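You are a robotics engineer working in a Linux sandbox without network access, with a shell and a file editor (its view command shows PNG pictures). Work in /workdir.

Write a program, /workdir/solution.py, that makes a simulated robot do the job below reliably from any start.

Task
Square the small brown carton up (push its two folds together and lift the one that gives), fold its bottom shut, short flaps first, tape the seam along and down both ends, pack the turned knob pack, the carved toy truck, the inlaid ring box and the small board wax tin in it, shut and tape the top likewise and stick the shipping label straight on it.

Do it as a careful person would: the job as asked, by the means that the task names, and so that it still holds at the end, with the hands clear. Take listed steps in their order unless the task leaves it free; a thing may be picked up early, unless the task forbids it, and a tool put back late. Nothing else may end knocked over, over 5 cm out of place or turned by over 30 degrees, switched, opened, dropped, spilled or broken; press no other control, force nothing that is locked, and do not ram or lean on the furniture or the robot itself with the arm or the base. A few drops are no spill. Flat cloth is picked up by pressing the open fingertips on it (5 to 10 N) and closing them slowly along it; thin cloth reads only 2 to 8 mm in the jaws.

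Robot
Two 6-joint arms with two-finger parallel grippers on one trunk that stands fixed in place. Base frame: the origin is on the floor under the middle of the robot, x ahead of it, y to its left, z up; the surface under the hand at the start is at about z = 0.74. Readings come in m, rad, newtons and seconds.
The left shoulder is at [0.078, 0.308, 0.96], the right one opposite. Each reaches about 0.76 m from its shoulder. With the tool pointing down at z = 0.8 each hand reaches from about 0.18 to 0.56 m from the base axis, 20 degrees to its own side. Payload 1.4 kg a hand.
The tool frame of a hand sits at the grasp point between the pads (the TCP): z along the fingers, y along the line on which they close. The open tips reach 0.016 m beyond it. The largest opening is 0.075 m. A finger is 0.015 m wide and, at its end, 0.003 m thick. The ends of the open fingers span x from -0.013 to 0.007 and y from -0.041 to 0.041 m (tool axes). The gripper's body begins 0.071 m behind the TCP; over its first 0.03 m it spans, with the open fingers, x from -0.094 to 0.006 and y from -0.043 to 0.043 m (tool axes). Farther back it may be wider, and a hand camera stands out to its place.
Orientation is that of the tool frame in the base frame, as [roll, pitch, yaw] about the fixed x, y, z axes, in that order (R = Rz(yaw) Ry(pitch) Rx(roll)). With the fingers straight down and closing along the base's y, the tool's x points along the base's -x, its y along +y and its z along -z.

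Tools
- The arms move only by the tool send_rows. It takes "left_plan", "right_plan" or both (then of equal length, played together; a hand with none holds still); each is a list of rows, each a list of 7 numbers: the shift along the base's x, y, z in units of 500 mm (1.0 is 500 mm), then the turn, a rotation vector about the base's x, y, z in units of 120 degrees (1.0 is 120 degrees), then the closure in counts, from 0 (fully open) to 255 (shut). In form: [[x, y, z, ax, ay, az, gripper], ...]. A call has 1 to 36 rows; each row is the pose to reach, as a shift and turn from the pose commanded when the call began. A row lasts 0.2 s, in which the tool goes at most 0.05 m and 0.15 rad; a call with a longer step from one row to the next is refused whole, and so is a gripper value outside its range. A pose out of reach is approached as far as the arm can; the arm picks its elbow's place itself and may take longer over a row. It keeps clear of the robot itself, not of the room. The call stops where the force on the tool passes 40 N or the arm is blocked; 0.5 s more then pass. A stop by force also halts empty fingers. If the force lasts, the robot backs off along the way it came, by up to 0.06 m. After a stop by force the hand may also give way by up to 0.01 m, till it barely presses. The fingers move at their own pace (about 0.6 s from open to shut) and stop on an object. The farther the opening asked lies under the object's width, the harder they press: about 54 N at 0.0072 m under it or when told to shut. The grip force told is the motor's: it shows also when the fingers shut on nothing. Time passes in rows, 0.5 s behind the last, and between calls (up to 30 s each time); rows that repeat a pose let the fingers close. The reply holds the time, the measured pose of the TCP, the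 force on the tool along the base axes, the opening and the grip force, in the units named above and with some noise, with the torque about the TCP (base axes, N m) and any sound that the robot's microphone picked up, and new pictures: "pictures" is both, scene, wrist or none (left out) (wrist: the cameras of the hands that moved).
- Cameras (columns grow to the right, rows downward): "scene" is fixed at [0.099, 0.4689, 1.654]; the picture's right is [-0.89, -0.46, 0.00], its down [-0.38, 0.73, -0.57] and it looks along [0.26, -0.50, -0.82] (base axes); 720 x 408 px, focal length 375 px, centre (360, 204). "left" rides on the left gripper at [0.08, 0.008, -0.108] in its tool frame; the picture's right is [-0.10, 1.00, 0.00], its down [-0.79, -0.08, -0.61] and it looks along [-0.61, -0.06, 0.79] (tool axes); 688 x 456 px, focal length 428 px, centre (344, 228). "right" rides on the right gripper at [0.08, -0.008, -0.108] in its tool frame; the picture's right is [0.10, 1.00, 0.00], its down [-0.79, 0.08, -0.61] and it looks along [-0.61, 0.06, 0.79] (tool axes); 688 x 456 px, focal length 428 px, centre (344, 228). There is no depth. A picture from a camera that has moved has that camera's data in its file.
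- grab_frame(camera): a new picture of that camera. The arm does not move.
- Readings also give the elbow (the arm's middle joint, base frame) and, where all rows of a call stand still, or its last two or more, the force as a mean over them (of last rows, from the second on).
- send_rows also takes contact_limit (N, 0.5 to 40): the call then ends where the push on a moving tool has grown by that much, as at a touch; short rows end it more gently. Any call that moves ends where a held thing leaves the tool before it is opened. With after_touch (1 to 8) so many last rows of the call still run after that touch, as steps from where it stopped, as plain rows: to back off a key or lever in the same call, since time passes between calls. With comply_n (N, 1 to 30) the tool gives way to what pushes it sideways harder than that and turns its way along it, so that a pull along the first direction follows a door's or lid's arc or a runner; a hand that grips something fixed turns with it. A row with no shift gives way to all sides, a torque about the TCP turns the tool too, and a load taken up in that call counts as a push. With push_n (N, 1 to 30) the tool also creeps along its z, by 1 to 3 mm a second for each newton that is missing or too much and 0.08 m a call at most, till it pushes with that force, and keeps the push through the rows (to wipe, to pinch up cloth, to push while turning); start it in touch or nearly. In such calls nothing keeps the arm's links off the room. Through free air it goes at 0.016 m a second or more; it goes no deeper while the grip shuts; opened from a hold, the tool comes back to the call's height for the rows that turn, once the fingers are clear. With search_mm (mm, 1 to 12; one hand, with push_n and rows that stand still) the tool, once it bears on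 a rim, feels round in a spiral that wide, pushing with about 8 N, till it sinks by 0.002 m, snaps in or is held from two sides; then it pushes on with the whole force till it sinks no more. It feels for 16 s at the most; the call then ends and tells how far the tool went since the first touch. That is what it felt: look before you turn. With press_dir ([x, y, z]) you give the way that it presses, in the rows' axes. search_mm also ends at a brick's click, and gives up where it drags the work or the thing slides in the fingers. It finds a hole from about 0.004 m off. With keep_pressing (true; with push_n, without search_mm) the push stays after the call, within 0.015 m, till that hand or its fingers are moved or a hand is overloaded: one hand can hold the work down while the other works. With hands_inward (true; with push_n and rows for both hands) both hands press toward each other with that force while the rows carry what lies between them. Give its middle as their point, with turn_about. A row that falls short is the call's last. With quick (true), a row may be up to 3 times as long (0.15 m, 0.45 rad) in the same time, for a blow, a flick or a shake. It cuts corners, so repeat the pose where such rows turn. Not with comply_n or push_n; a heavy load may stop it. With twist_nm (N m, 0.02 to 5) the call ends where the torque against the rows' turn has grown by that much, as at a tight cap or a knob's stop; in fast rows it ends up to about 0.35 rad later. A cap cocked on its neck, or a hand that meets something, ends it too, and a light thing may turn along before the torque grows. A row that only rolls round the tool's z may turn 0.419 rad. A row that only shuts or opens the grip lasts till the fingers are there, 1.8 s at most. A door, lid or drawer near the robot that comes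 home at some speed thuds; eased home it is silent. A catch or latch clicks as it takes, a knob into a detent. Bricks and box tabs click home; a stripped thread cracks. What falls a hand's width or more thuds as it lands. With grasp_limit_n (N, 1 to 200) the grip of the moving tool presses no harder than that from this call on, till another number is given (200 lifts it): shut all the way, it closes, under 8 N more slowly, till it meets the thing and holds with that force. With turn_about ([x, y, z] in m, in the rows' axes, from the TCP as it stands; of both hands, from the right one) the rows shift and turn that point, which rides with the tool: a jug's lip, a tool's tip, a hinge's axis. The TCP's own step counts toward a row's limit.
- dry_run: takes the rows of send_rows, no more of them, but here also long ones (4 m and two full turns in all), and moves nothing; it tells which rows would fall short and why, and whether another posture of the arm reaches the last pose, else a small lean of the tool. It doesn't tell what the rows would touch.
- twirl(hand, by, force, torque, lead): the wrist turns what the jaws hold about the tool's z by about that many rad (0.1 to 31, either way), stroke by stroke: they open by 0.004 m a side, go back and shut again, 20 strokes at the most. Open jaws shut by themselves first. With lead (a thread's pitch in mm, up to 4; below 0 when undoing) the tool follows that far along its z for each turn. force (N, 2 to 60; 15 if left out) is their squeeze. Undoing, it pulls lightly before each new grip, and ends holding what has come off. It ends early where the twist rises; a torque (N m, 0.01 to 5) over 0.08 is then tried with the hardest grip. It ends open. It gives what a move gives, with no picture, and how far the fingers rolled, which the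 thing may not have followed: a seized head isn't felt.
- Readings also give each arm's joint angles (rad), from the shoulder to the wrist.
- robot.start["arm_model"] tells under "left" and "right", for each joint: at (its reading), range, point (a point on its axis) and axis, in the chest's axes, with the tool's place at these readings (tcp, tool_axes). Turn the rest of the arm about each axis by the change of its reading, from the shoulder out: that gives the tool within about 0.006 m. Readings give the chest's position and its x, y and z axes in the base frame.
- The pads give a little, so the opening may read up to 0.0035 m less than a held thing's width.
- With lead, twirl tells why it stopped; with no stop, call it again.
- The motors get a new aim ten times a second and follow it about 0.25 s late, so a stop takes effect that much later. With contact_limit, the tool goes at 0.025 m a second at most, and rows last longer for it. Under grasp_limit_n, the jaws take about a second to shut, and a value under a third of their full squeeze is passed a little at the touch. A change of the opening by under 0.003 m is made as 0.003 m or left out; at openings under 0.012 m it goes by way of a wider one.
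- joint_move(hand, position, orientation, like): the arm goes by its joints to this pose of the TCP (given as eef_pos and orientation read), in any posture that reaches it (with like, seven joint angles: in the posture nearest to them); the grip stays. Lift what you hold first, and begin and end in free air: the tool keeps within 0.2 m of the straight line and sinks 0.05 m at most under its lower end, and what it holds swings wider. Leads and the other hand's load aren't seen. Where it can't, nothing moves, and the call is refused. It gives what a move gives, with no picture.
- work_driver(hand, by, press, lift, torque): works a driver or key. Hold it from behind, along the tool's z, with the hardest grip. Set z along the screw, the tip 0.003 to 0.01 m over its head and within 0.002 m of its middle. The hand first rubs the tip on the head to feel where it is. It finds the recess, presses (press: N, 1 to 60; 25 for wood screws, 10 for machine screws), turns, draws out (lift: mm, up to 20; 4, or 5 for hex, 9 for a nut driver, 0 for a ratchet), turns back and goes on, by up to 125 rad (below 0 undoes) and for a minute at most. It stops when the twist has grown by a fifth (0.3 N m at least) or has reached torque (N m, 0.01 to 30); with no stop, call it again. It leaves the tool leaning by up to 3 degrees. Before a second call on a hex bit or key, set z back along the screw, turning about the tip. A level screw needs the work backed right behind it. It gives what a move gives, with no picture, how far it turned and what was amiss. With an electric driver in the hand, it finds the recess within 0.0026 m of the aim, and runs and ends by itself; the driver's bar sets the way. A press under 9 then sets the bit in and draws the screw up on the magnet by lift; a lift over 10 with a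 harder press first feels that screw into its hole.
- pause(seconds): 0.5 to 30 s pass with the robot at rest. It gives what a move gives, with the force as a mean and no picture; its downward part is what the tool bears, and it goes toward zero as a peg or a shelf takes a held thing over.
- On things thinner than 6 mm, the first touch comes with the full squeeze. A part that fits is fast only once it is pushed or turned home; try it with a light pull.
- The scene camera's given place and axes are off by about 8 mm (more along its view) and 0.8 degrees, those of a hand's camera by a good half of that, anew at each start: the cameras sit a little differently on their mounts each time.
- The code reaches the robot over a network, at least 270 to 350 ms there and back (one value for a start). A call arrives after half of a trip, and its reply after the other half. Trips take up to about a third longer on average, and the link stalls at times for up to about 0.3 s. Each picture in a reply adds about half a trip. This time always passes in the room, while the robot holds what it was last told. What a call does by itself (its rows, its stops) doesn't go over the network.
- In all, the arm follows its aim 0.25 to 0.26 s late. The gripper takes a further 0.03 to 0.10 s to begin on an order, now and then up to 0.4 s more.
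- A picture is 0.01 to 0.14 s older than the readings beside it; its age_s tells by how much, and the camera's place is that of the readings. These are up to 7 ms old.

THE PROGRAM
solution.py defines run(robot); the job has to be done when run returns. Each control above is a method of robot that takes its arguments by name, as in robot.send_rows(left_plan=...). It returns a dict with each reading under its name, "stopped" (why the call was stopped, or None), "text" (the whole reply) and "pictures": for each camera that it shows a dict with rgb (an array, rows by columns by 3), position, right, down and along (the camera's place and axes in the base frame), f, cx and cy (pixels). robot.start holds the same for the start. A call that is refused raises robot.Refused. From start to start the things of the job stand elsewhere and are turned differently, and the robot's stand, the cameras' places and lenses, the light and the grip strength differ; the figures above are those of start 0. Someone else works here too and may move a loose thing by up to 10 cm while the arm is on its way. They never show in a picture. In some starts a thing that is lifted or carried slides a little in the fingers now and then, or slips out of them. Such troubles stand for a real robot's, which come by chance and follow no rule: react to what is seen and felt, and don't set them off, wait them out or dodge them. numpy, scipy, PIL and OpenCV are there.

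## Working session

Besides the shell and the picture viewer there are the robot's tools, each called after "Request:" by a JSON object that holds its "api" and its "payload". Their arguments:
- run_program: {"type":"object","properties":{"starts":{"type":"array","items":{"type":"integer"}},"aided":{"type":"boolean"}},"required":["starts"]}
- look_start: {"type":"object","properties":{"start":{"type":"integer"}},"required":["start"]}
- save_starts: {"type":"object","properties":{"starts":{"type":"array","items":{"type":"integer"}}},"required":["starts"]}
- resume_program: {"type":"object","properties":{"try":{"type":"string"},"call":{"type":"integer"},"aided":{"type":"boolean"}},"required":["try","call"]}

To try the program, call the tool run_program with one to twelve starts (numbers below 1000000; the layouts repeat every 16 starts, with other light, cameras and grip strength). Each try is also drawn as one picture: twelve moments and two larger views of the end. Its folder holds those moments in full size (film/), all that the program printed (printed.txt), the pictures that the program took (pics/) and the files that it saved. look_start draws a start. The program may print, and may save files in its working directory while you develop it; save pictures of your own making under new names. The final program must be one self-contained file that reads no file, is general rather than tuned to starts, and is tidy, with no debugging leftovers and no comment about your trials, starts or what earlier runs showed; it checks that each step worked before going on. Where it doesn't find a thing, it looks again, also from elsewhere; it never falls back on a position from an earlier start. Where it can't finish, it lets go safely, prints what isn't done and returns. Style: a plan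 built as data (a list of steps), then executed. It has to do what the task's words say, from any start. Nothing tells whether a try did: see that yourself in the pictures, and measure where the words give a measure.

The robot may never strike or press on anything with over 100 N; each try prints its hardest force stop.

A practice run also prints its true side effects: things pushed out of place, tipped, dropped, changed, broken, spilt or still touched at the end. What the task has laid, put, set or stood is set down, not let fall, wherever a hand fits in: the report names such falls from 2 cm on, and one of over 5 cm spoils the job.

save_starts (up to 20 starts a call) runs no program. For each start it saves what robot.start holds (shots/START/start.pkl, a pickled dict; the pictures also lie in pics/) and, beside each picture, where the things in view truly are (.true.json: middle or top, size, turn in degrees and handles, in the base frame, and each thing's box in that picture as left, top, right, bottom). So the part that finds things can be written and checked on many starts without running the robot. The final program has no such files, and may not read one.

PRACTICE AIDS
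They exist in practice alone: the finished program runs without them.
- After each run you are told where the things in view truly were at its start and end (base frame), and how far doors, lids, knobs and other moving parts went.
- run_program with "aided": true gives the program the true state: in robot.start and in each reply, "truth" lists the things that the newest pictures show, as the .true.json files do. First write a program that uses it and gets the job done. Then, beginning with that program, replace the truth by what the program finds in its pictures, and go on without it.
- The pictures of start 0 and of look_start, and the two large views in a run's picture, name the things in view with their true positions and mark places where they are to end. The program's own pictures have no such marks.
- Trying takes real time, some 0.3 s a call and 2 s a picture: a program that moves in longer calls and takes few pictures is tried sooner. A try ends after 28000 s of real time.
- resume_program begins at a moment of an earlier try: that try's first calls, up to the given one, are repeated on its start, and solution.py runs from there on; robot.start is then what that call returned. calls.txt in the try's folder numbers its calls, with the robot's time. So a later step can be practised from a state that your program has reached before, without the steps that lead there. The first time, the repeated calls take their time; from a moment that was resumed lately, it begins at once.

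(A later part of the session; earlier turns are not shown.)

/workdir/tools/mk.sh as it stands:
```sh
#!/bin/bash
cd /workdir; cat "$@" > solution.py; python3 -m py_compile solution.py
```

Request:
{"api": "resume_program", "payload": {"try": "054_start9", "call": 153, "aided": true}}

```text
start 9: the program ran to its end; ended at 376 s after 13 calls; force stops 0; side effects: gp carton back bottom is still touched; gp gun is still touched; picture: runs/055_start9/film.png
truly, at the start (base frame, m): small brown carton middle [0.464, -0.133, 0.742], turned -95.0 degrees; turned knob pack middle [0.32, 0.332, 0.758], turned -18.0 degrees; small brown carton inside top [0.419, -0.129, 0.818], turned -95.0 degrees; carved toy truck middle [0.323, 0.158, 0.759], turned -51.0 degrees; inlaid ring box middle [0.426, 0.146, 0.759], turned -104.0 degrees; small board wax tin middle [0.573, 0.263, 0.755], turned -50.0 degrees; shipping label middle [0.575, 0.106, 0.815], turned -115.0 degrees; small brown carton left bottom flap middle [0.382, -0.091, 0.748], turned to 0.0 degrees (shut 90.0, open 0.0); small brown carton front bottom flap middle [0.375, -0.125, 0.742], turned to 0.0 degrees (shut 90.0, open 0.0); small brown carton left wall middle [0.467, -0.098, 0.748], turned to 2.0 degrees (shut 90.0, open 0.0); small brown carton back bottom flap middle [0.362, -0.274, 0.751], turned to 0.0 degrees (shut 90.0, open 0.0); small brown carton left top flap middle [0.552, -0.106, 0.748], turned to 0.0 degrees (shut 90.0, open 0.0); small brown carton back wall middle [0.45, -0.283, 0.751], turned to 178.0 degrees (shut 90.0, open 0.0); small brown carton front top flap middle [0.552, -0.141, 0.742], turned to 0.0 degrees (shut 90.0, open 0.0); label feeder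 middle [0.599, 0.095, 0.777], turned -115.0 degrees; small brown carton back top flap middle [0.538, -0.291, 0.751], turned to 0.0 degrees (shut 90.0, open 0.0)
truly, at the end (base frame, m): small brown carton middle [0.303, -0.223, 0.866], turned -58.0 degrees; small brown carton inside top [0.368, -0.181, 0.911], turned -58.0 degrees; carved toy truck middle [0.323, 0.158, 0.759], turned -51.0 degrees; inlaid ring box middle [0.426, 0.146, 0.759], turned -104.0 degrees; small board wax tin middle [0.573, 0.263, 0.755], turned -50.0 degrees; shipping label middle [0.575, 0.106, 0.815], turned -115.0 degrees; small brown carton left bottom flap middle [0.328, -0.12, 0.913], turned to 90.2 degrees (shut 90.0, open 0.0); small brown carton back bottom flap middle [0.401, -0.161, 0.917], turned to 90.3 degrees (shut 90.0, open 0.0); red tape gun middle [0.253, 0.004, 1.018], turned -59.0 degrees; small brown carton back wall middle [0.433, -0.141, 0.866], turned to 90.4 degrees (shut 90.0, open 0.0); small brown carton left wall middle [0.308, -0.087, 0.866], turned to 89.6 degrees (shut 90.0, open 0.0); small brown carton front bottom flap middle [0.335, -0.202, 0.917], turned to 90.3 degrees (shut 90.0, open 0.0); small brown carton right bottom flap middle [0.408, -0.244, 0.913], turned to 90.0 degrees (shut 90.0, open 0.0); small brown carton right wall middle [0.428, -0.276, 0.866], turned to 89.6 degrees (shut 90.0, open 0.0); label feeder middle [0.599, 0.095, 0.777], turned -115.0 degrees; carton leaflet middle [0.815, -0.155, 0.873], turned -90.0 degrees
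truly, parts that move: small brown carton left bottom flap turns from 90 (shut) to 0 (open) degrees: 0 at the start, 0 to 90.4 on the way, 90.2 at the end; small brown carton front bottom flap turns from 90 (shut) to 0 (open) degrees: 0 at the start, 0 to 90.3 on the way, 90.3 at the end; small brown carton left wall turns from 90 (shut) to 0 (open) degrees: 2 at the start, 2 to 90.2 on the way, 89.6 at the end; small brown carton back bottom flap turns from 90 (shut) to 0 (open) degrees: 0 at the start, 0 to 90.3 on the way, 90.3 at the end; small brown carton left top flap turns from 90 (shut) to 0 (open) degrees: 0 at the start, 0 to 0 on the way, 0 at the end; small brown carton back wall turns from 90 (shut) to 0 (open) degrees: 178 at the start, 89.8 to 178 on the way, 90.4 at the end; small brown carton front top flap turns from 90 (shut) to 0 (open) degrees: 0 at the start, 0 to 0 on the way, 0 at the end; small brown carton back top flap turns from 90 (shut) to 0 (open) degrees: 0 at the start, 0 to 0 on the way, 0 at the end
#154 r [123 -1 122] F[-3 2 -1] gap 21.8 bb=90 fb=90 c[305 -222 866] -58 t90
#155 r [121 -0 175] F[-3 -0 0] gap 21.8 bb=90 fb=90 c[305 -222 866] -58 t90
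#156 r [52 -5 186] F[-0 1 -5] gap 21.8 bb=90 fb=90 c[305 -222 866] -58 t90 heard: rip, rip
#157 l [-70 -4 216] F[2 -0 -1] gap 39.6 bb=90 fb=90 c[305 -222 866] -58 t90
#158 l [-67 49 206] F[-3 1 1] bb=90 fb=90 c[305 -222 866] -58 t90
#159 l [-72 48 183] F[-1 0 -8] bb=90 fb=90 c[303 -222 866] -58 t90
#161 r [-99 -7 187] F[-1 -1 -3] gap 21.8 bb=90 fb=90 c[303 -223 866] -58 t90 heard: rip, rip, rip
#162 r [-94 -9 187] F[-0 -1 -2] gap 21.8 bb=90 fb=90 c[303 -223 866] -58 t90
#163 r [-84 -5 186] F[-1 -1 -6] gap 21.8 bb=90 fb=90 c[303 -223 866] -58 t90 heard: rip
#164 r [-76 4 180] F[-1 -1 -12] gap 22.1 bb=90 fb=90 c[303 -223 866] -58 t90
#166 r [-168 5 136] F[-0 -0 -1] gap 21.6 bb=90 fb=90 c[303 -223 866] -58 t90 heard: rip
```

```bash
cd /workdir; ls; ls src tools runs | head -120; cat src/kin.py
```

```text
__pycache__
pics
runs
shots
solution.py
src
start0
tools
runs:
002_start7
003_start7
004_start15
004_start9
005_start15
005_start9
006_start9
007_start9
008_start9
009_start9
010_start9
011_start9
012_start25
012_start3
012_start9
013_start9
014_start9
015_start9
016_start9
017_start9
018_start9
019_start9
020_start9
021_start9
022_start9
023_start9
024_start9
025_start9
026_start9
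027_start9
028_start9
029_start9
030_start9
031_start9
032_start9
033_start9
034_start9
035_start9
036_start9
037_start9
038_start9
039_start9
040_start9
041_start9
042_start9
043_start9
044_start9
045_start9
046_start9
047_start9
048_start9
049_start9
050_start9
051_start9
052_start9
053_start9
054_start9
055_start9

src:
base0.py
bot.py
dev.py
dev2.py
e1.py
e10.py
e11.py
e12.py
e13.py
e14.py
e15.py
e16.py
e17.py
e18.py
e19.py
e2.py
e20.py
e21.py
e22.py
e23.py
e24.py
e25.py
e26.py
e27.py
e28.py
e3.py
e4.py
e5.py
e6.py
e7.py
e8.py
e9.py
kin.py
vis0.py

tools:
ba.py
body.py
cal1.py
cal2.py
common.py
crop.py
dry.py
fr.py
heard.py
lay.py
mk.sh
pnp.py
sheet.py
top.py
truth.py
x.sh
import math, time, pickle
import numpy as np
import cv2
from scipy.spatial.transform import Rotation as Rot

TABLE = 0.74
DOWN = np.array([[-1., 0, 0], [0, 1, 0], [0, 0, -1]])
HANDS = ('left', 'right')
SIDE = {'left': 1, 'right': -1}
rad, deg = math.radians, math.degrees
def V(*a): return np.array(a, float)
def rotv(v): return Rot.from_rotvec(v).as_matrix()
def logR(R): return Rot.from_matrix(R).as_rotvec()
def Rx(a): c, s = math.cos(a), math.sin(a); return np.array([[1, 0, 0], [0, c, -s], [0, s, c]])
def Ry(a): c, s = math.cos(a), math.sin(a); return np.array([[c, 0, s], [0, 1, 0], [-s, 0, c]])
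def Rz(a): c, s = math.cos(a), math.sin(a); return np.array([[c, -s, 0], [s, c, 0], [0, 0, 1]])
def unit(v): return np.asarray(v, float) / np.linalg.norm(v)
norm = np.linalg.norm
Q_LO = V(-2.583, -1.536, 0.035, -1.536, 0.035, -2.059)
Q_HI = V(3.019, 2.059, 3.054, 1.536, 3.107, 2.059)
UPPER, FORE, FORE_UP, WRIST = 0.264, math.hypot(0.245, 0.06), math.atan2(0.06, 0.245), 0.074
TCP_OFF = V(0.044, 0, 0.1663)
def fk(h, q, full=False):
    s = SIDE[h]; Z = Rz(-s * q[0])
    sh = V(0.06, 0.3 * s, 0.96) + Z[:, 0] * 0.02
    a = q[1]; el = sh + Z @ V(math.sin(a), 0, math.cos(a)) * UPPER
    a += q[2] - math.pi / 2; wr = el + Z @ V(math.cos(a - FORE_UP), 0, -math.sin(a - FORE_UP)) * FORE
    A = Z @ Ry(a + q[3] - math.pi / 2); w = wr - A[:, 2] * WRIST
    B = A @ Rx(s * (q[4] - math.pi / 2)); R = B @ Rz(s * q[5]) @ DOWN
    p = w + R @ TCP_OFF
    if full: return p, R, np.array([V(0.06, 0.3 * s, 0.96), sh, el, wr, w, w]), np.array([V(0, 0, -s), Z[:, 1], Z[:, 1], Z[:, 1], s * A[:, 0], s * B[:, 2]])
    return p, R
def jac(h, q):
    p, R, P, A = fk(h, q, True)
    return np.vstack([np.cross(A, p - P).T, A.T])
def ik(h, p, R):
    """Joint angles and the margin to the nearest joint limit (negative: out of reach)."""
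    s = SIDE[h]; w = p - R @ TCP_OFF - V(0.06, 0.3 * s, 0.96)
    yaw = math.atan2(w[1], w[0]); M = Rz(-yaw) @ R @ DOWN
    a5 = -math.asin(max(-1, min(1, M[1, 2]))); pitch = math.atan2(M[0, 2], M[2, 2]); a6 = math.atan2(M[1, 0], M[1, 1])
    x = math.hypot(w[0], w[1]) - 0.02 + WRIST * math.sin(pitch); z = w[2] + WRIST * math.cos(pitch)
    d = math.hypot(x, z); c = (d * d - UPPER ** 2 - FORE ** 2) / (2 * UPPER * FORE)
    bend = math.acos(max(-1, min(1, c)))
    q2 = math.atan2(x, z) - math.atan2(FORE * math.sin(bend), UPPER + FORE * math.cos(bend)); q3 = bend + FORE_UP
    q = V(-s * yaw, q2, q3, pitch - q2 - q3 + math.pi, s * a5 + math.pi / 2, s * a6)
    return q, min((q - Q_LO).min(), (Q_HI - q).min(), (UPPER + FORE - d) * 10)
def tool(az=0, tilt=0, roll=0): return Rz(rad(az)) @ Ry(-rad(tilt)) @ DOWN @ Rz(rad(roll))
STIFF = V(65, 65, 65, 12, 10, 10)
def lean(h, p, R, *loads):
    """The pose to aim at so that the hand stays at (p, R) while it exerts the forces: (point in the tool frame, force)."""
    q = ik(h, p, R)[0]
    w = sum(np.r_[F, np.cross(R @ a, F)] for a, F in loads)
    return fk(h, q + jac(h, q).T @ w / STIFF)
HULL = np.array([[-0.044, 0, -0.125, 0.033], [-0.044, 0, -0.085, 0.03], [-0.08, 0, -0.085, 0.015], [0, 0, -0.085, 0.012], [-0.044, 0.03, -0.085, 0.015],
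                 [-0.044, -0.03, -0.085, 0.015], [0.08, 0, -0.108, 0.02], [0.04, 0, -0.12, 0.008], [-0.02, 0, -0.04, 0.015], [0, 0, 0.01, 0.004]])
def balls(h, q):
    """The arm as balls: middles and radii."""
    p, R, P, _ = fk(h, q, True)
    arm = [P[2], (P[2] + P[3]) / 2, 0.25 * P[2] + 0.75 * P[3], P[3], P[4]]
    return np.vstack([arm, p + HULL[:, :3] @ R.T]), np.r_[0.04, 0.03, 0.03, 0.035, 0.035, HULL[:, 3]]
def from_box(X, lo, hi):
    d = np.maximum(lo - X, X - hi)
    return norm(np.maximum(d, 0), axis=-1) + np.minimum(d.max(-1), 0)
def room(h, q):
    """How far the arm stays from the robot's own body."""
    X, r = balls(h, q); y = 0.3 * SIDE[h]
    return (np.min([from_box(X, V(-1, -0.42, 0.822), V(0.165, 0.42, 0.845)), from_box(X, V(-1, -0.074, 0), V(-0.032, 0.074, 1.25)),
                    from_box(X, V(0.06, y, 0.8), V(0.06, y, 0.96)) - 0.057], 0) - r).min() - 0.015
def ease(h, p, R, pt, spare=0.14):
    """R, pitched by the least that keeps the wrist off its stop while the tool point pt is at p."""
    for _ in range(12):
        q, margin = ik(h, p - R @ pt, R); over = q[3] - np.clip(q[3], Q_LO[3] + spare, Q_HI[3] - spare)
        if abs(over) < 0.005: break
        R = rotv(Rz(-SIDE[h] * q[0])[:, 1] * -over * 0.7) @ R
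    return R
def apart(ql, qr):
    """How far the two arms stay from each other, beyond the gap that the robot keeps."""
    (X, r), (Y, s) = balls('left', ql), balls('right', qr)
    return (norm(X[:, None] - Y, axis=2) - r[:, None] - s).min() - 0.045
```

```bash
cd /workdir; cat src/bot.py; cat src/dev2.py
```

```text
DRAG = V(4.5, 10, 8.5, 7.5, 6, 7) / 1000
TIP = V(-0.002, 0, 0.016)
class Trouble(Exception): pass
class Way:
    """A waypoint: the tool point `pt` at p, the tool turned to R, exerting the force F there. None keeps what is."""
    def __init__(s, p=None, R=None, grip=None, F=(0, 0, 0), pt=TIP, joints=False):
        s.p, s.R, s.grip, s.F, s.pt, s.joints = p, R, grip, V(*F), pt, joints
class Arm:
    def __init__(s, h, reply):
        s.h = h; s.dq = np.zeros(6); s.load = None
        s.grip = 0 if reply[h + '_finger_gap'] > 0.07 else 255
        s.take(reply); s.reset()
    def take(s, reply):
        h = s.h
        s.read = V(*reply[h + '_eef_pos']), Rot.from_euler('xyz', reply[h + '_orientation']).as_matrix()
        s.q_read = ik(h, *s.read)[0]
        s.gap = reply[h + '_finger_gap']; s.force = V(*reply[h + '_wrist_force'])
    def reset(s):
        s.cmd = s.read; s.q = s.q_read + s.dq; s.slip = np.zeros(6); s.trim = np.zeros(6); s.push = np.zeros(6)
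    def pose(s, pt=TIP):
        p, R = fk(s.h, s.q_read + s.dq); return p + R @ pt, R
    def goal(s, pt=TIP):
        p, R = fk(s.h, s.q); return p + R @ pt, R
    def give(s, q, pt, F):
        return jac(s.h, q).T @ np.r_[F, np.cross(fk(s.h, q)[1] @ pt, F)] / STIFF
    def exerts(s, pt=TIP):
        """The force that the hand exerts at pt, from how far the joints trail their aim."""
        q = s.q_read + s.dq; trail = ik(s.h, *s.cmd)[0] - s.q_read - s.slip * DRAG
        if s.load: trail -= s.give(q, s.load[0], V(0, 0, s.load[1]))
        A = np.array([s.give(q, pt, F) for F in np.eye(3)]).T
        return np.linalg.lstsq(A / DRAG[:, None], trail / DRAG, rcond=None)[0]
    def solve(s, p, R, pt):
        q, margin = ik(s.h, p - R @ pt, R)
        if margin < 0 and norm(fk(s.h, q)[0] + R @ pt - p) > 1e-4 or min((q - s.dq - Q_LO).min(), (Q_HI - q + s.dq).min()) < 0:
            raise Trouble(f'the {s.h} arm cannot reach {np.round(p, 3)} {np.round(q, 2)}')
        return q
    def ends(s, w):
        p0, R0 = s.goal(w.pt)
        return p0, R0, p0 if w.p is None else V(*w.p), R0 if w.R is None else w.R
    def count(s, w, step, turn):
        p0, R0, p1, R1 = s.ends(w)
        n = max(norm(p1 - p0) / step, norm(logR(R1 @ R0.T)) / turn)
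        return math.ceil(max(n, abs(s.solve(p1, R1, w.pt) - s.q).max() / turn, 1) - 1e-6)
    def rows(s, w, n):
        p0, R0, p1, R1 = s.ends(w); q0, q1 = s.q, s.solve(p1, R1, w.pt)
        push0, push1 = s.push, s.give(q1, w.pt, w.F); turn = logR(R1 @ R0.T); out = []
        if w.grip is not None: s.grip = w.grip
        for k in np.arange(1, n + 1) / n:
            q = q0 + (q1 - q0) * k if w.joints else s.solve(p0 + (p1 - p0) * k, rotv(turn * k) @ R0, w.pt)
            s.slip = np.clip(s.slip + (q - s.q) / 0.003, -1, 1); s.trim = s.trim * np.exp(-abs(q - s.q) / 0.015)
            s.q, s.push = q, push0 + (push1 - push0) * k
            aim = q - s.dq + s.slip * DRAG + s.push + s.trim
            if s.load: aim = aim + s.give(q, s.load[0], V(0, 0, s.load[1]))
            out.append((*fk(s.h, np.clip(aim, Q_LO + 0.003, Q_HI - 0.003)), s.grip))
        return out
class Bot:
    def __init__(s, robot):
        s.robot = robot; s.last = robot.start
        s.arms = {h: Arm(h, robot.start) for h in HANDS}
        s.left, s.right = s.arms['left'], s.arms['right']
    def send(s, **kw):
        s.last = s.robot.send_rows(**kw)
        for a in s.arms.values(): a.take(s.last)
    def move(s, left=None, right=None, step=0.03, turn=0.12, hold=0, **kw):
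        """Plays the hands' waypoints together. False where the call was stopped."""
        ways = {s.arms[h]: w if isinstance(w, list) else [w] for h, w in (('left', left), ('right', right)) if w}
        rows = {a: [] for a in ways}; before = {a: dict(vars(a)) for a in ways}
        try:
            for k in range(max(map(len, ways.values()))):
                now = {a: w[k] for a, w in ways.items() if k < len(w)}
                n = max(a.count(w, step, turn) for a, w in now.items())
                for a in ways: rows[a] += a.rows(now[a], n) if a in now else rows[a][-1:] * n
        except Trouble:
            for a in ways: vars(a).update(before[a])
            raise
        fine = {a: [(*a.cmd, a.grip)] for a in ways}
        for k in range(len(rows[a])):
            n = math.ceil(max(max(norm(rows[a][k][0] - fine[a][-1][0]) / 0.048, norm(logR(rows[a][k][1] @ fine[a][-1][1].T)) / 0.145, 1e-3) for a in ways))
            for a in ways:
                (p0, R0, _), (p1, R1, grip) = fine[a][-1], rows[a][k]
                fine[a] += [(p0 + (p1 - p0) * j / n, rotv(logR(R1 @ R0.T) * j / n) @ R0, grip) for j in range(1, n + 1)]
        fine = {a: r[1:] + r[-1:] * hold for a, r in fine.items()}
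        for k in range(0, len(fine[a]), 36):
            s.send(**{a.h + '_plan': [[*map(float, (p - a.cmd[0]) / 0.5), *map(float, logR(R @ a.cmd[1].T) / rad(120)), int(grip)]
                                      for p, R, grip in r[k:k + 36]] for a, r in fine.items()}, **kw)
            if s.last['stopped'] or 'out of reach' in s.last['text']:
                for a in s.arms.values() if s.last['stopped'] else ways: a.reset()
                return False
            for a, r in fine.items(): a.cmd = r[k:k + 36][-1][:2]
        return True
    def settle(s, *hands, tol=0.0012, tries=2):
        """Takes out what is left between the goal and the readings, in free air."""
        for _ in range(tries):
            off = [s.arms[h] for h in hands if norm(s.arms[h].pose()[0] - s.arms[h].goal()[0]) > tol]
            if not off: return
            for a in off:
                miss = a.q - a.q_read - a.dq
                miss *= abs(miss) > 0.002
                slip = np.where(miss == 0, a.slip, np.sign(miss))
                a.trim = a.trim + miss * (0.5 + 0.5 * (slip * a.slip > 0.5)); a.slip = slip
            s.move(**{a.h: Way() for a in off}, hold=1)
DQ = {9: {'right': [0.48, -1.35, 1.37, -0.92, 0.66, -3.43], 'left': [-1.55, 0.12, 1.03, 2.88, -0.75, -1.78]},
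      15: {'right': [-0.32, 0.36, -1.2, 3.05, 0.37, 0.26], 'left': [-0.85, -0.6, 1.12, 0.04, -0.6, -1.97]}}
import copy
def fmt(v, k=0): return '[' + ' '.join(f'{x:.{k}f}' for x in v) + ']'
class Dev(Bot):
    def __init__(s, robot, start=9, resume=None):
        Bot.__init__(s, robot); s.n = 0; s.log = []; s.C, s.O = np.eye(3), V(0, 0, 0); s.quiet = False
        s.T = {t['name'].replace('small brown ', ''): t for t in robot.start.get('truth', [])}
        for h, a in s.arms.items(): a.dq = np.radians(DQ[start][h]); a.reset()
        if resume:
            s.log = [r for r in pickle.load(open(f'/workdir/runs/{resume[0]}/log.pkl', 'rb')) if r['n'] <= resume[1]]
            s.n = resume[1]
            for h, a in s.arms.items(): vars(a).update(s.log[-1]['arms'][h]); a.take(robot.start)
            for r in s.log: r['pictures'] = {}
    def note(s, r):
        s.n += 1; r = dict(r); r['n'] = s.n; s.log.append(r)
        if r.get('truth'): s.T = {t['name'].replace('small brown ', ''): t for t in r['truth']}
    def send(s, **kw):
        Bot.send(s, **kw); s.note(s.last)
        if s.last['stopped'] or 'reach' in s.last['text']: print('  NOTE', s.last['stopped'], [l[:150] for l in s.last['text'].split('\n') if 'reach' in l])
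    def move(s, left=None, right=None, **kw):
        ok = Bot.move(s, left, right, **kw)
        for h, a in s.arms.items():
            if room(h, a.q) < 0.0: print('  TIGHT', h, f'{room(h, a.q):.3f}')
        g = apart(*[ik(h, *a.cmd)[0] for h, a in s.arms.items()]), apart(s.left.q, s.right.q)
        if min(g) < 0.005: print('  TIGHT arms', fmt(V(*g) * 1000))
        s.log[-1]['arms'] = {h: copy.deepcopy(vars(a)) for h, a in s.arms.items()}
        if not s.quiet: s.say([h for h, w in (('left', left), ('right', right)) if w], [(w[-1] if isinstance(w, list) else w).pt for w in (left, right) if w])
        return ok
    def say(s, hands=HANDS, pts=(TIP, TIP)):
        o = f'#{s.n}'
        for h, pt in zip(hands, pts):
            a = s.arms[h]; o += f" {h[0]} {fmt(s.C.T @ (a.pose(pt)[0] - s.O) * 1000)} F{fmt(s.C.T @ a.exerts(pt))}" + (f' gap {a.gap*1000:.1f}' if 0.0005 < a.gap < 0.073 else '')
        print(o, s.state(), *[l for l in s.last['text'].split('\n') if l.startswith('heard')])
    def state(s):
        T = getattr(s, 'T', {})
        o = ' '.join(f"{''.join(w[0] for w in n.split()[1:-1])}{'W' if 'wall' in n else ''}={t['now']:.0f}" for n, t in sorted(T.items()) if 'now' in t and abs(t['now']) >= 0.5 and n != 'carton back wall' and n not in getattr(s, 'mute', ()))
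        if 'carton' in T: o += f" c{fmt(V(*T['carton']['centre']) * 1000)} {T['carton']['yaw']:.0f} t{T['carton']['tilt']}"
        return o
    def pic(s, cam='scene'):
        r = s.robot.grab_frame(camera=cam); s.note(r); s.log[-1]['arms'] = {h: copy.deepcopy(vars(a)) for h, a in s.arms.items()}
        return r
    def frame(s, O, yaw): s.O, s.C = V(*O), Rz(rad(yaw))
    def W(s, x, y, z): return s.O + s.C @ V(x, y, z) / 1000
    def F(s, x, y, z): return s.C @ V(x, y, z)
def run(robot):
    b = make(robot)
    try: main(b)
    except Trouble as e: print('TROUBLE', e)
    finally: pickle.dump(b.log, open('log.pkl', 'wb'))
O3 = V(0, 0, 0)
def Free(h, p, R, *a, pt=TIP, **k): return Way(p, ease(h, p, R, pt), *a, pt=pt, **k)
def stand_frame(b):
    t = b.T['carton']; th = rad([v for n, v in b.T.items() if n in ('carton left wall', 'carton right wall')][0]['now'])
    C = Rz(rad(t['yaw'])); b.frame(V(*t['centre'][:2], 0.74) + C @ V(0.075 * math.cos(th), 0.0768, 0), t['yaw'])
def lean_out(b, h, a, fwd=0): return b.C @ Rx(rad(fwd)) @ Rz(rad(0 if h == 'left' else 180)) @ tool(0, a)
UP = V(0, 0, 1); ROLLER = V(0.151, -0.052, 0.029); REV = DOWN @ Rz(math.pi); GRASP = V(-0.055, -0.018, 0.025)
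ROLL_PT = REV.T @ (ROLLER - GRASP); GUN_LOAD = (REV.T @ (V(0.03, -0.005, 0.025) - GRASP), 4.0)
def gunR(d, i):
    i = rad(i); x = -d * math.cos(i) - UP * math.sin(i); y = -d * math.sin(i) + UP * math.cos(i)
    return np.array([x, y, np.cross(x, y)]).T
def fetch_gun(b):
    g = V(0.396, -0.530, 0.765); up = V(0, 0, 0.1); b.quiet = True
    b.move(right=[Way(V(0.36, -0.42, 0.98), tool(-20, 10), pt=O3, joints=True), Way(g + up, DOWN, 90, pt=O3, joints=True)], hold=1)
    b.move(right=Way(g, pt=O3), step=0.02, hold=1); b.settle('right')
    b.move(right=Way(grip=255, pt=O3), hold=4)
    b.right.load = (DOWN.T @ V(0.11, 0.013, 0), 4.0); Z = Rz(rad(62)); g2 = V(0.37, -0.55, 0.765)
    b.move(right=[Way(g + up / 4, pt=O3), Way(g2 + up / 4, Z @ DOWN, pt=O3), Way(g2 + up / 20, pt=O3)], step=0.015, hold=1); b.settle('right')
    b.right.load = None
    b.move(right=Way(g2, pt=O3), hold=1); p, R = b.right.pose(O3); Z = Rz(math.atan2(-R[1, 0], -R[0, 0])); g3 = V(*p[:2], 0.765) + Z @ V(0.025, 0, 0)
    b.move(right=Way(grip=90, pt=O3), hold=3)
    b.move(right=[Way(g2 + up, pt=O3), Way(g3 + up, Z @ REV, pt=O3, joints=True)], turn=0.14, hold=1)
    b.move(right=Way(g3, pt=O3), step=0.02, hold=1); b.settle('right')
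    b.move(right=Way(grip=255, pt=O3), hold=4)
    b.right.load = GUN_LOAD; b.quiet = False
    b.move(right=Way(g3 + up * 1.8, pt=O3), step=0.015, hold=1)
def eye_pose(h, eye, at):
    s = SIDE[h]; al = unit(V(-0.61, -0.06 * s, 0.79)); dn = V(-0.79, -0.08 * s, -0.61); dn = unit(dn - al * (dn @ al)); Rc = np.array([np.cross(dn, al), dn, al]).T
    a = unit(at - eye); best = []
    for r in range(0, 360, 10):
        d = rotv(a * rad(r)) @ unit(np.cross(a, np.cross(V(0, 0, 1), a))); R = np.array([np.cross(d, a), d, a]).T @ Rc.T
        p = eye - R @ V(0.08, 0.008 * s, -0.108); q, m = ik(h, p, R)
        if room(h, q) > 0: best.append((m, r, p, R))
    m, r, p, R = max(best)
    return Way(p, R, 0, pt=O3, joints=True)
def stow_gun(b):
    Z = Rz(rad(62)); g3 = V(0.37, -0.55, 0.765) + Z @ V(0.025, 0, 0); up = V(0, 0, 0.1); b.quiet = True
    stand_frame(b); d = -b.C[:, 0]
    b.move(right=[Way(b.right.goal(ROLL_PT)[0] + V(0, 0, 0.11), gunR(d, 60) @ REV, pt=ROLL_PT), Way(V(0.37, -0.42, 0.98), pt=ROLL_PT, joints=True), Way(g3 + up * 1.8 + V(0, -0.03, 0), Z @ REV, pt=O3, joints=True), Way(g3 + up / 12, pt=O3)], turn=0.1, hold=1); b.settle('right')
    b.right.load = None
    b.move(right=Way(g3, pt=O3), hold=1); b.move(right=Way(grip=90, pt=O3), hold=3); b.move(right=Way(g3 + up * 1.5, pt=O3)); b.quiet = False
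```

```bash
cd /workdir; cat src/e27.py; cat src/e28.py; cat tools/x.sh; ls runs/055_start9/pics; cat runs/055_start9/printed.txt | tail -60
```

```text
def make(robot): return Dev(robot, 9, ('051_start9', 120))
def main(b):
    W, F = b.W, b.F; stand_frame(b); H = 176.5; b.mute = ('carton left bottom flap', 'carton right bottom flap', 'carton left wall')
    def at(h, phi, back=0, f=0, grip=None, **k):
        s, a, x, r = (-1, 75, -100, 45) if h == 'left' else (1, 58, 100, 54)
        R = lean_out(b, h, a, s * phi); p = W(x, s * (76.8 - r * math.sin(rad(phi))), H + r * math.cos(rad(phi)))
        return Way(p - R[:, 2] * back / 1000, R, grip, F=(0, 0, -f), pt=O3, **k)
    def far(phi, f, r=60, **k):
        a = rad(phi)
        return Free('right', W(85, 76.8 - r * math.sin(a) + 4 * math.cos(a), H + r * math.cos(a) + 3 * math.sin(a)), tool(60, 28), 255, F=F(0, -f * math.cos(a), -f * math.sin(a)), **k)
    b.move(right=[far(20, 0, 100, joints=True), far(25, 0)], hold=1)
    for a, f in ((45, 2), (60, 3), (75, 5), (84, 6), (90, 8)):
        b.move(right=far(a, f, 62), step=0.012, hold=1)
    b.move(left=at('left', 50, grip=200), hold=2)
    b.move(left=at('left', 50, 50))
    Rl = lean_out(b, 'left', 30)
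    b.move(left=[Way(W(-140, -10, 255), lean_out(b, 'left', 50), 120, joints=True), Way(W(-65, -5, 245), Rl)], hold=1); b.settle('left')
    for y, z, f in ((-5, 215, 2), (-2, 195, 5), (0, 181, 11)):
        b.move(left=Way(W(-65, y, z), F=(0, 0, -f)), step=0.01, hold=2)
    b.move(right=Way(W(100, 10, 250)), hold=1); b.pic()
    fetch_gun(b); stand_frame(b); d = -b.C[:, 0]; RP = ROLL_PT - V(0.007, 0, 0)
    def gun(x, z, i, fx=0, fz=0, y=0, **k): return Way(W(x, y, z), gunR(d, i) @ REV, pt=RP, F=F(fx, 0, fz), **k)
    b.move(right=[gun(260, 170, 60, joints=True), gun(170, 130, 88)], turn=0.08, hold=2); b.settle('right')
def make(robot): return Dev(robot, 9, ('054_start9', 153))
def main(b):
    stand_frame(b); W, F = b.W, b.F; d = -b.C[:, 0]; b.mute = ('carton left bottom flap', 'carton right bottom flap', 'carton left wall', 'carton right wall')
    RP = ROLL_PT - V(0.007, 0, 0); az = deg(math.atan2(d[1], d[0]))
    def gun(x, z, i, fx=0, fz=0, y=0, **k): return Way(W(x, y, z), gunR(d, i) @ REV, pt=RP, F=F(fx, 0, fz), **k)
    b.move(right=[gun(132, 118, 88), gun(126, 118, 88, -3)], step=0.01, hold=2)
    b.move(right=gun(126, 175, 88, -3), step=0.008)
    b.move(right=[gun(122, 188, 86, -2, -2), gun(110, 192, 82, 0, -5), gun(50, 192, 78, 0, -5)], step=0.008)
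    b.move(left=Way(W(-70, 0, 215)), hold=3)
    Rl = tool(az - 180 - 60, 70, -45)
    b.move(left=[Way(W(-110, 70, 230), Rl, 255, joints=True), Way(W(-70, 52, 200))], hold=1)
    b.move(left=Way(W(-70, 52, 180), F=(0, 0, -8)), step=0.01, hold=1); b.pic()
    b.move(right=[gun(0, 192, 62, 0, -5), gun(-60, 192, 52, 0, -5), gun(-108, 192, 48, 0, -5)], step=0.01)
    b.move(right=[gun(-122, 188, 48, 1, -3), gun(-126, 176, 48, 3, -1)], step=0.006)
    b.move(right=[gun(-126, 150, 48, 3, 0)], step=0.006)
    b.move(right=[gun(-126, 120, 48, 3, 0)], step=0.006, hold=1); b.pic()
    b.move(right=[gun(-165, 125, 52)], step=0.008, hold=1)
#!/bin/bash
# x.sh exp dryargs
cd /workdir; e=$1; shift; tools/mk.sh src/kin.py src/bot.py src/dev2.py src/$e.py && python3 tools/dry.py "$@"
211_scene.json
211_scene.png
216_scene.json
216_scene.png
#154 r [123 -1 122] F[-3 2 -1] gap 21.8 bb=90 fb=90 c[305 -222 866] -58 t90
#155 r [121 -0 175] F[-3 -0 0] gap 21.8 bb=90 fb=90 c[305 -222 866] -58 t90
#156 r [52 -5 186] F[-0 1 -5] gap 21.8 bb=90 fb=90 c[305 -222 866] -58 t90 heard: rip, rip
#157 l [-70 -4 216] F[2 -0 -1] gap 39.6 bb=90 fb=90 c[305 -222 866] -58 t90
#158 l [-67 49 206] F[-3 1 1] bb=90 fb=90 c[305 -222 866] -58 t90
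#159 l [-72 48 183] F[-1 0 -8] bb=90 fb=90 c[303 -222 866] -58 t90
#161 r [-99 -7 187] F[-1 -1 -3] gap 21.8 bb=90 fb=90 c[303 -223 866] -58 t90 heard: rip, rip, rip
#162 r [-94 -9 187] F[-0 -1 -2] gap 21.8 bb=90 fb=90 c[303 -223 866] -58 t90
#163 r [-84 -5 186] F[-1 -1 -6] gap 21.8 bb=90 fb=90 c[303 -223 866] -58 t90 heard: rip
#164 r [-76 4 180] F[-1 -1 -12] gap 22.1 bb=90 fb=90 c[303 -223 866] -58 t90
#166 r [-168 5 136] F[-0 -0 -1] gap 21.6 bb=90 fb=90 c[303 -223 866] -58 t90 heard: rip
```

```bash
cd /workdir; ls runs/055_start9 runs/055_start9/film; cat tools/sheet.py tools/crop.py; cat runs/055_start9/calls.txt | tail -20; cat src/e19.py src/e20.py 2>/dev/null | head -80
```

```text
runs/055_start9:
calls.txt
film
film.png
log.pkl
pics
printed.txt
solution.py

runs/055_start9/film:
00_261s.png
01_275s.png
02_290s.png
03_290s.png
04_306s.png
05_325s.png
06_343s.png
07_362s.png
08_363s.png
09_363s.png
10_373s.png
11_376s.png
import sys
from PIL import Image, ImageDraw
# sheet.py out cols scale files...
out, cols, sc = sys.argv[1], int(sys.argv[2]), float(sys.argv[3])
ims = [Image.open(f).convert('RGB') for f in sys.argv[4:]]
ims = [i.resize((int(i.width*sc), int(i.height*sc)), Image.LANCZOS) for i in ims]
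w = max(i.width for i in ims); h = max(i.height for i in ims)
W = Image.new('RGB', (w*cols, h*((len(ims)+cols-1)//cols)))
for k, i in enumerate(ims):
    ImageDraw.Draw(i).text((3, 3), sys.argv[4+k].split('/')[-1], fill=(255, 255, 0))
    W.paste(i, (k % cols*w, k//cols*h))
W.save(out)
import sys
from PIL import Image, ImageDraw
# crop.py cols scale x0 y0 x1 y1 files...
cols, sc = int(sys.argv[1]), float(sys.argv[2]); box = tuple(map(int, sys.argv[3:7])); fs = sys.argv[7:]
ims = [Image.open(f).convert('RGB').crop(box) for f in fs]
ims = [i.resize((int(i.width*sc), int(i.height*sc)), Image.LANCZOS) for i in ims]
w, h = ims[0].size
W = Image.new('RGB', (w*cols, h*((len(ims)+cols-1)//cols)))
for k, i in enumerate(ims):
    ImageDraw.Draw(i).text((3, 3), fs[k].split('/')[-1], fill=(255, 0, 255))
    W.paste(i, (k % cols*w, k//cols*h))
W.save('/workdir/pics/a.png')
147 327.3 s send_rows
148 328.6 s send_rows
149 329.9 s send_rows
150 331.8 s send_rows
151 335.3 s send_rows
152 343.3 s send_rows
153 346.7 s send_rows
154 349.3 s send_rows
155 351.7 s send_rows
156 354.9 s send_rows
157 357.1 s send_rows
158 361.0 s send_rows
159 362.4 s send_rows
160 362.7 s grab_frame
161 367.1 s send_rows
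162 369.1 s send_rows
163 370.9 s send_rows
164 372.9 s send_rows
165 373.2 s grab_frame
166 375.4 s send_rows
def make(robot): return Dev(robot, 9, ('039_start9', 178))
def main(b):
    stand_frame(b); W, F = b.W, b.F; d = -b.C[:, 0]; b.mute = ('carton left bottom flap', 'carton right bottom flap', 'carton left wall', 'carton right wall')
    RP = ROLL_PT - V(0.007, 0, 0)
    def gun(x, z, i, fx=0, fz=0, y=0, **k): return Way(W(x, y, z), gunR(d, i) @ REV, pt=RP, F=F(fx, 0, fz), **k)
    b.move(right=[gun(-170, 230, 75), gun(0, 240, 65), gun(170, 230, 65), gun(160, 125, 70)], hold=1); stand_frame(b)
    b.move(left=[Way(W(-170, 0, 150), lean_out(b, 'left', 65), 0, joints=True), Way(W(-116, 0, 140))], hold=1); b.settle('left', 'right')
    for i, f, z0, z1 in ((70, 2, 115, 125), (70, 6, 125, 135), (85, 2, 135, 145), (85, 6, 145, 155), (100, 6, 155, 168)):
        b.move(right=gun(126, z0, i, -f), left=Way(F=F(f, 0, 0)), step=0.01, turn=0.06, hold=2)
        b.move(right=gun(126, z1, i, -f), step=0.004, hold=1)
    b.move(right=gun(200, 170, 80), left=Way(), step=0.01, hold=1)
    b.move(left=Way(W(-170, 0, 150))); stow_gun(b); stand_frame(b)
    b.move(right=eye_pose('right', W(340, 40, 260), W(113, 0, 150)), hold=1, pictures='wrist')
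def make(robot): return Dev(robot, 9, ('043_start9', 202))
def main(b):
    stand_frame(b); W, F = b.W, b.F; b.mute = ('carton left bottom flap', 'carton right bottom flap', 'carton left wall', 'carton right wall')
    yaw0 = b.T['carton']['yaw']; c0 = b.O.copy()
    def at(h, c, yaw, z, rho, out=0, f=0, **k):
        C = Rz(rad(yaw)); R = C @ Rx(rad(rho)) @ Rz(rad(0 if h == 'left' else 180)) @ tool(0, 50, 0 if h == 'left' else 180)
        return Way(V(*c[:2], 0.74 + z / 1000) - C[:, 0] * SIDE[h] * (0.1135 + 0.003 + out / 1000), R, 50, F=C[:, 0] * SIDE[h] * f, **k)
    both = lambda *a, **k: {h: at(h, *a, **k) for h in HANDS}
    b.move(right=Way(V(0.36, -0.45, 0.97), tool(20, 40, 90), joints=True))
    b.move(**both(c0, yaw0, 165, 62, 35, joints=True), hold=1)
    b.move(**both(c0, yaw0, 125, 66, 25), hold=1); b.settle(*HANDS)
    b.move(**both(c0, yaw0, 125, 66, 0, 2), step=0.01, hold=1)
    b.move(**both(c0, yaw0, 125, 66, 0, 12), step=0.01, hold=3); b.pic()
    c1 = V(0.40, -0.12)
    mid = lambda k: c0[:2] + (c1 - c0[:2]) * k
    for k, z, r in ((0, 145, 66), (0.4, 160, 46), (0.8, 160, 21), (1, 140, -4), (1, 100, -24), (1, 80, -24)):
        b.move(**both(mid(k), yaw0 + (-90 - yaw0) * k, z, r, 0, 12), step=0.012, turn=0.08, hold=1)
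    b.pic()
    b.move(**both(c1, -90, 80, -24, 0, 0), hold=1)
    b.move(**both(c1, -90, 85, -24, 30, 0), hold=1)
    b.move(**both(c1, -90, 220, 10, 50, 0), hold=1)
```

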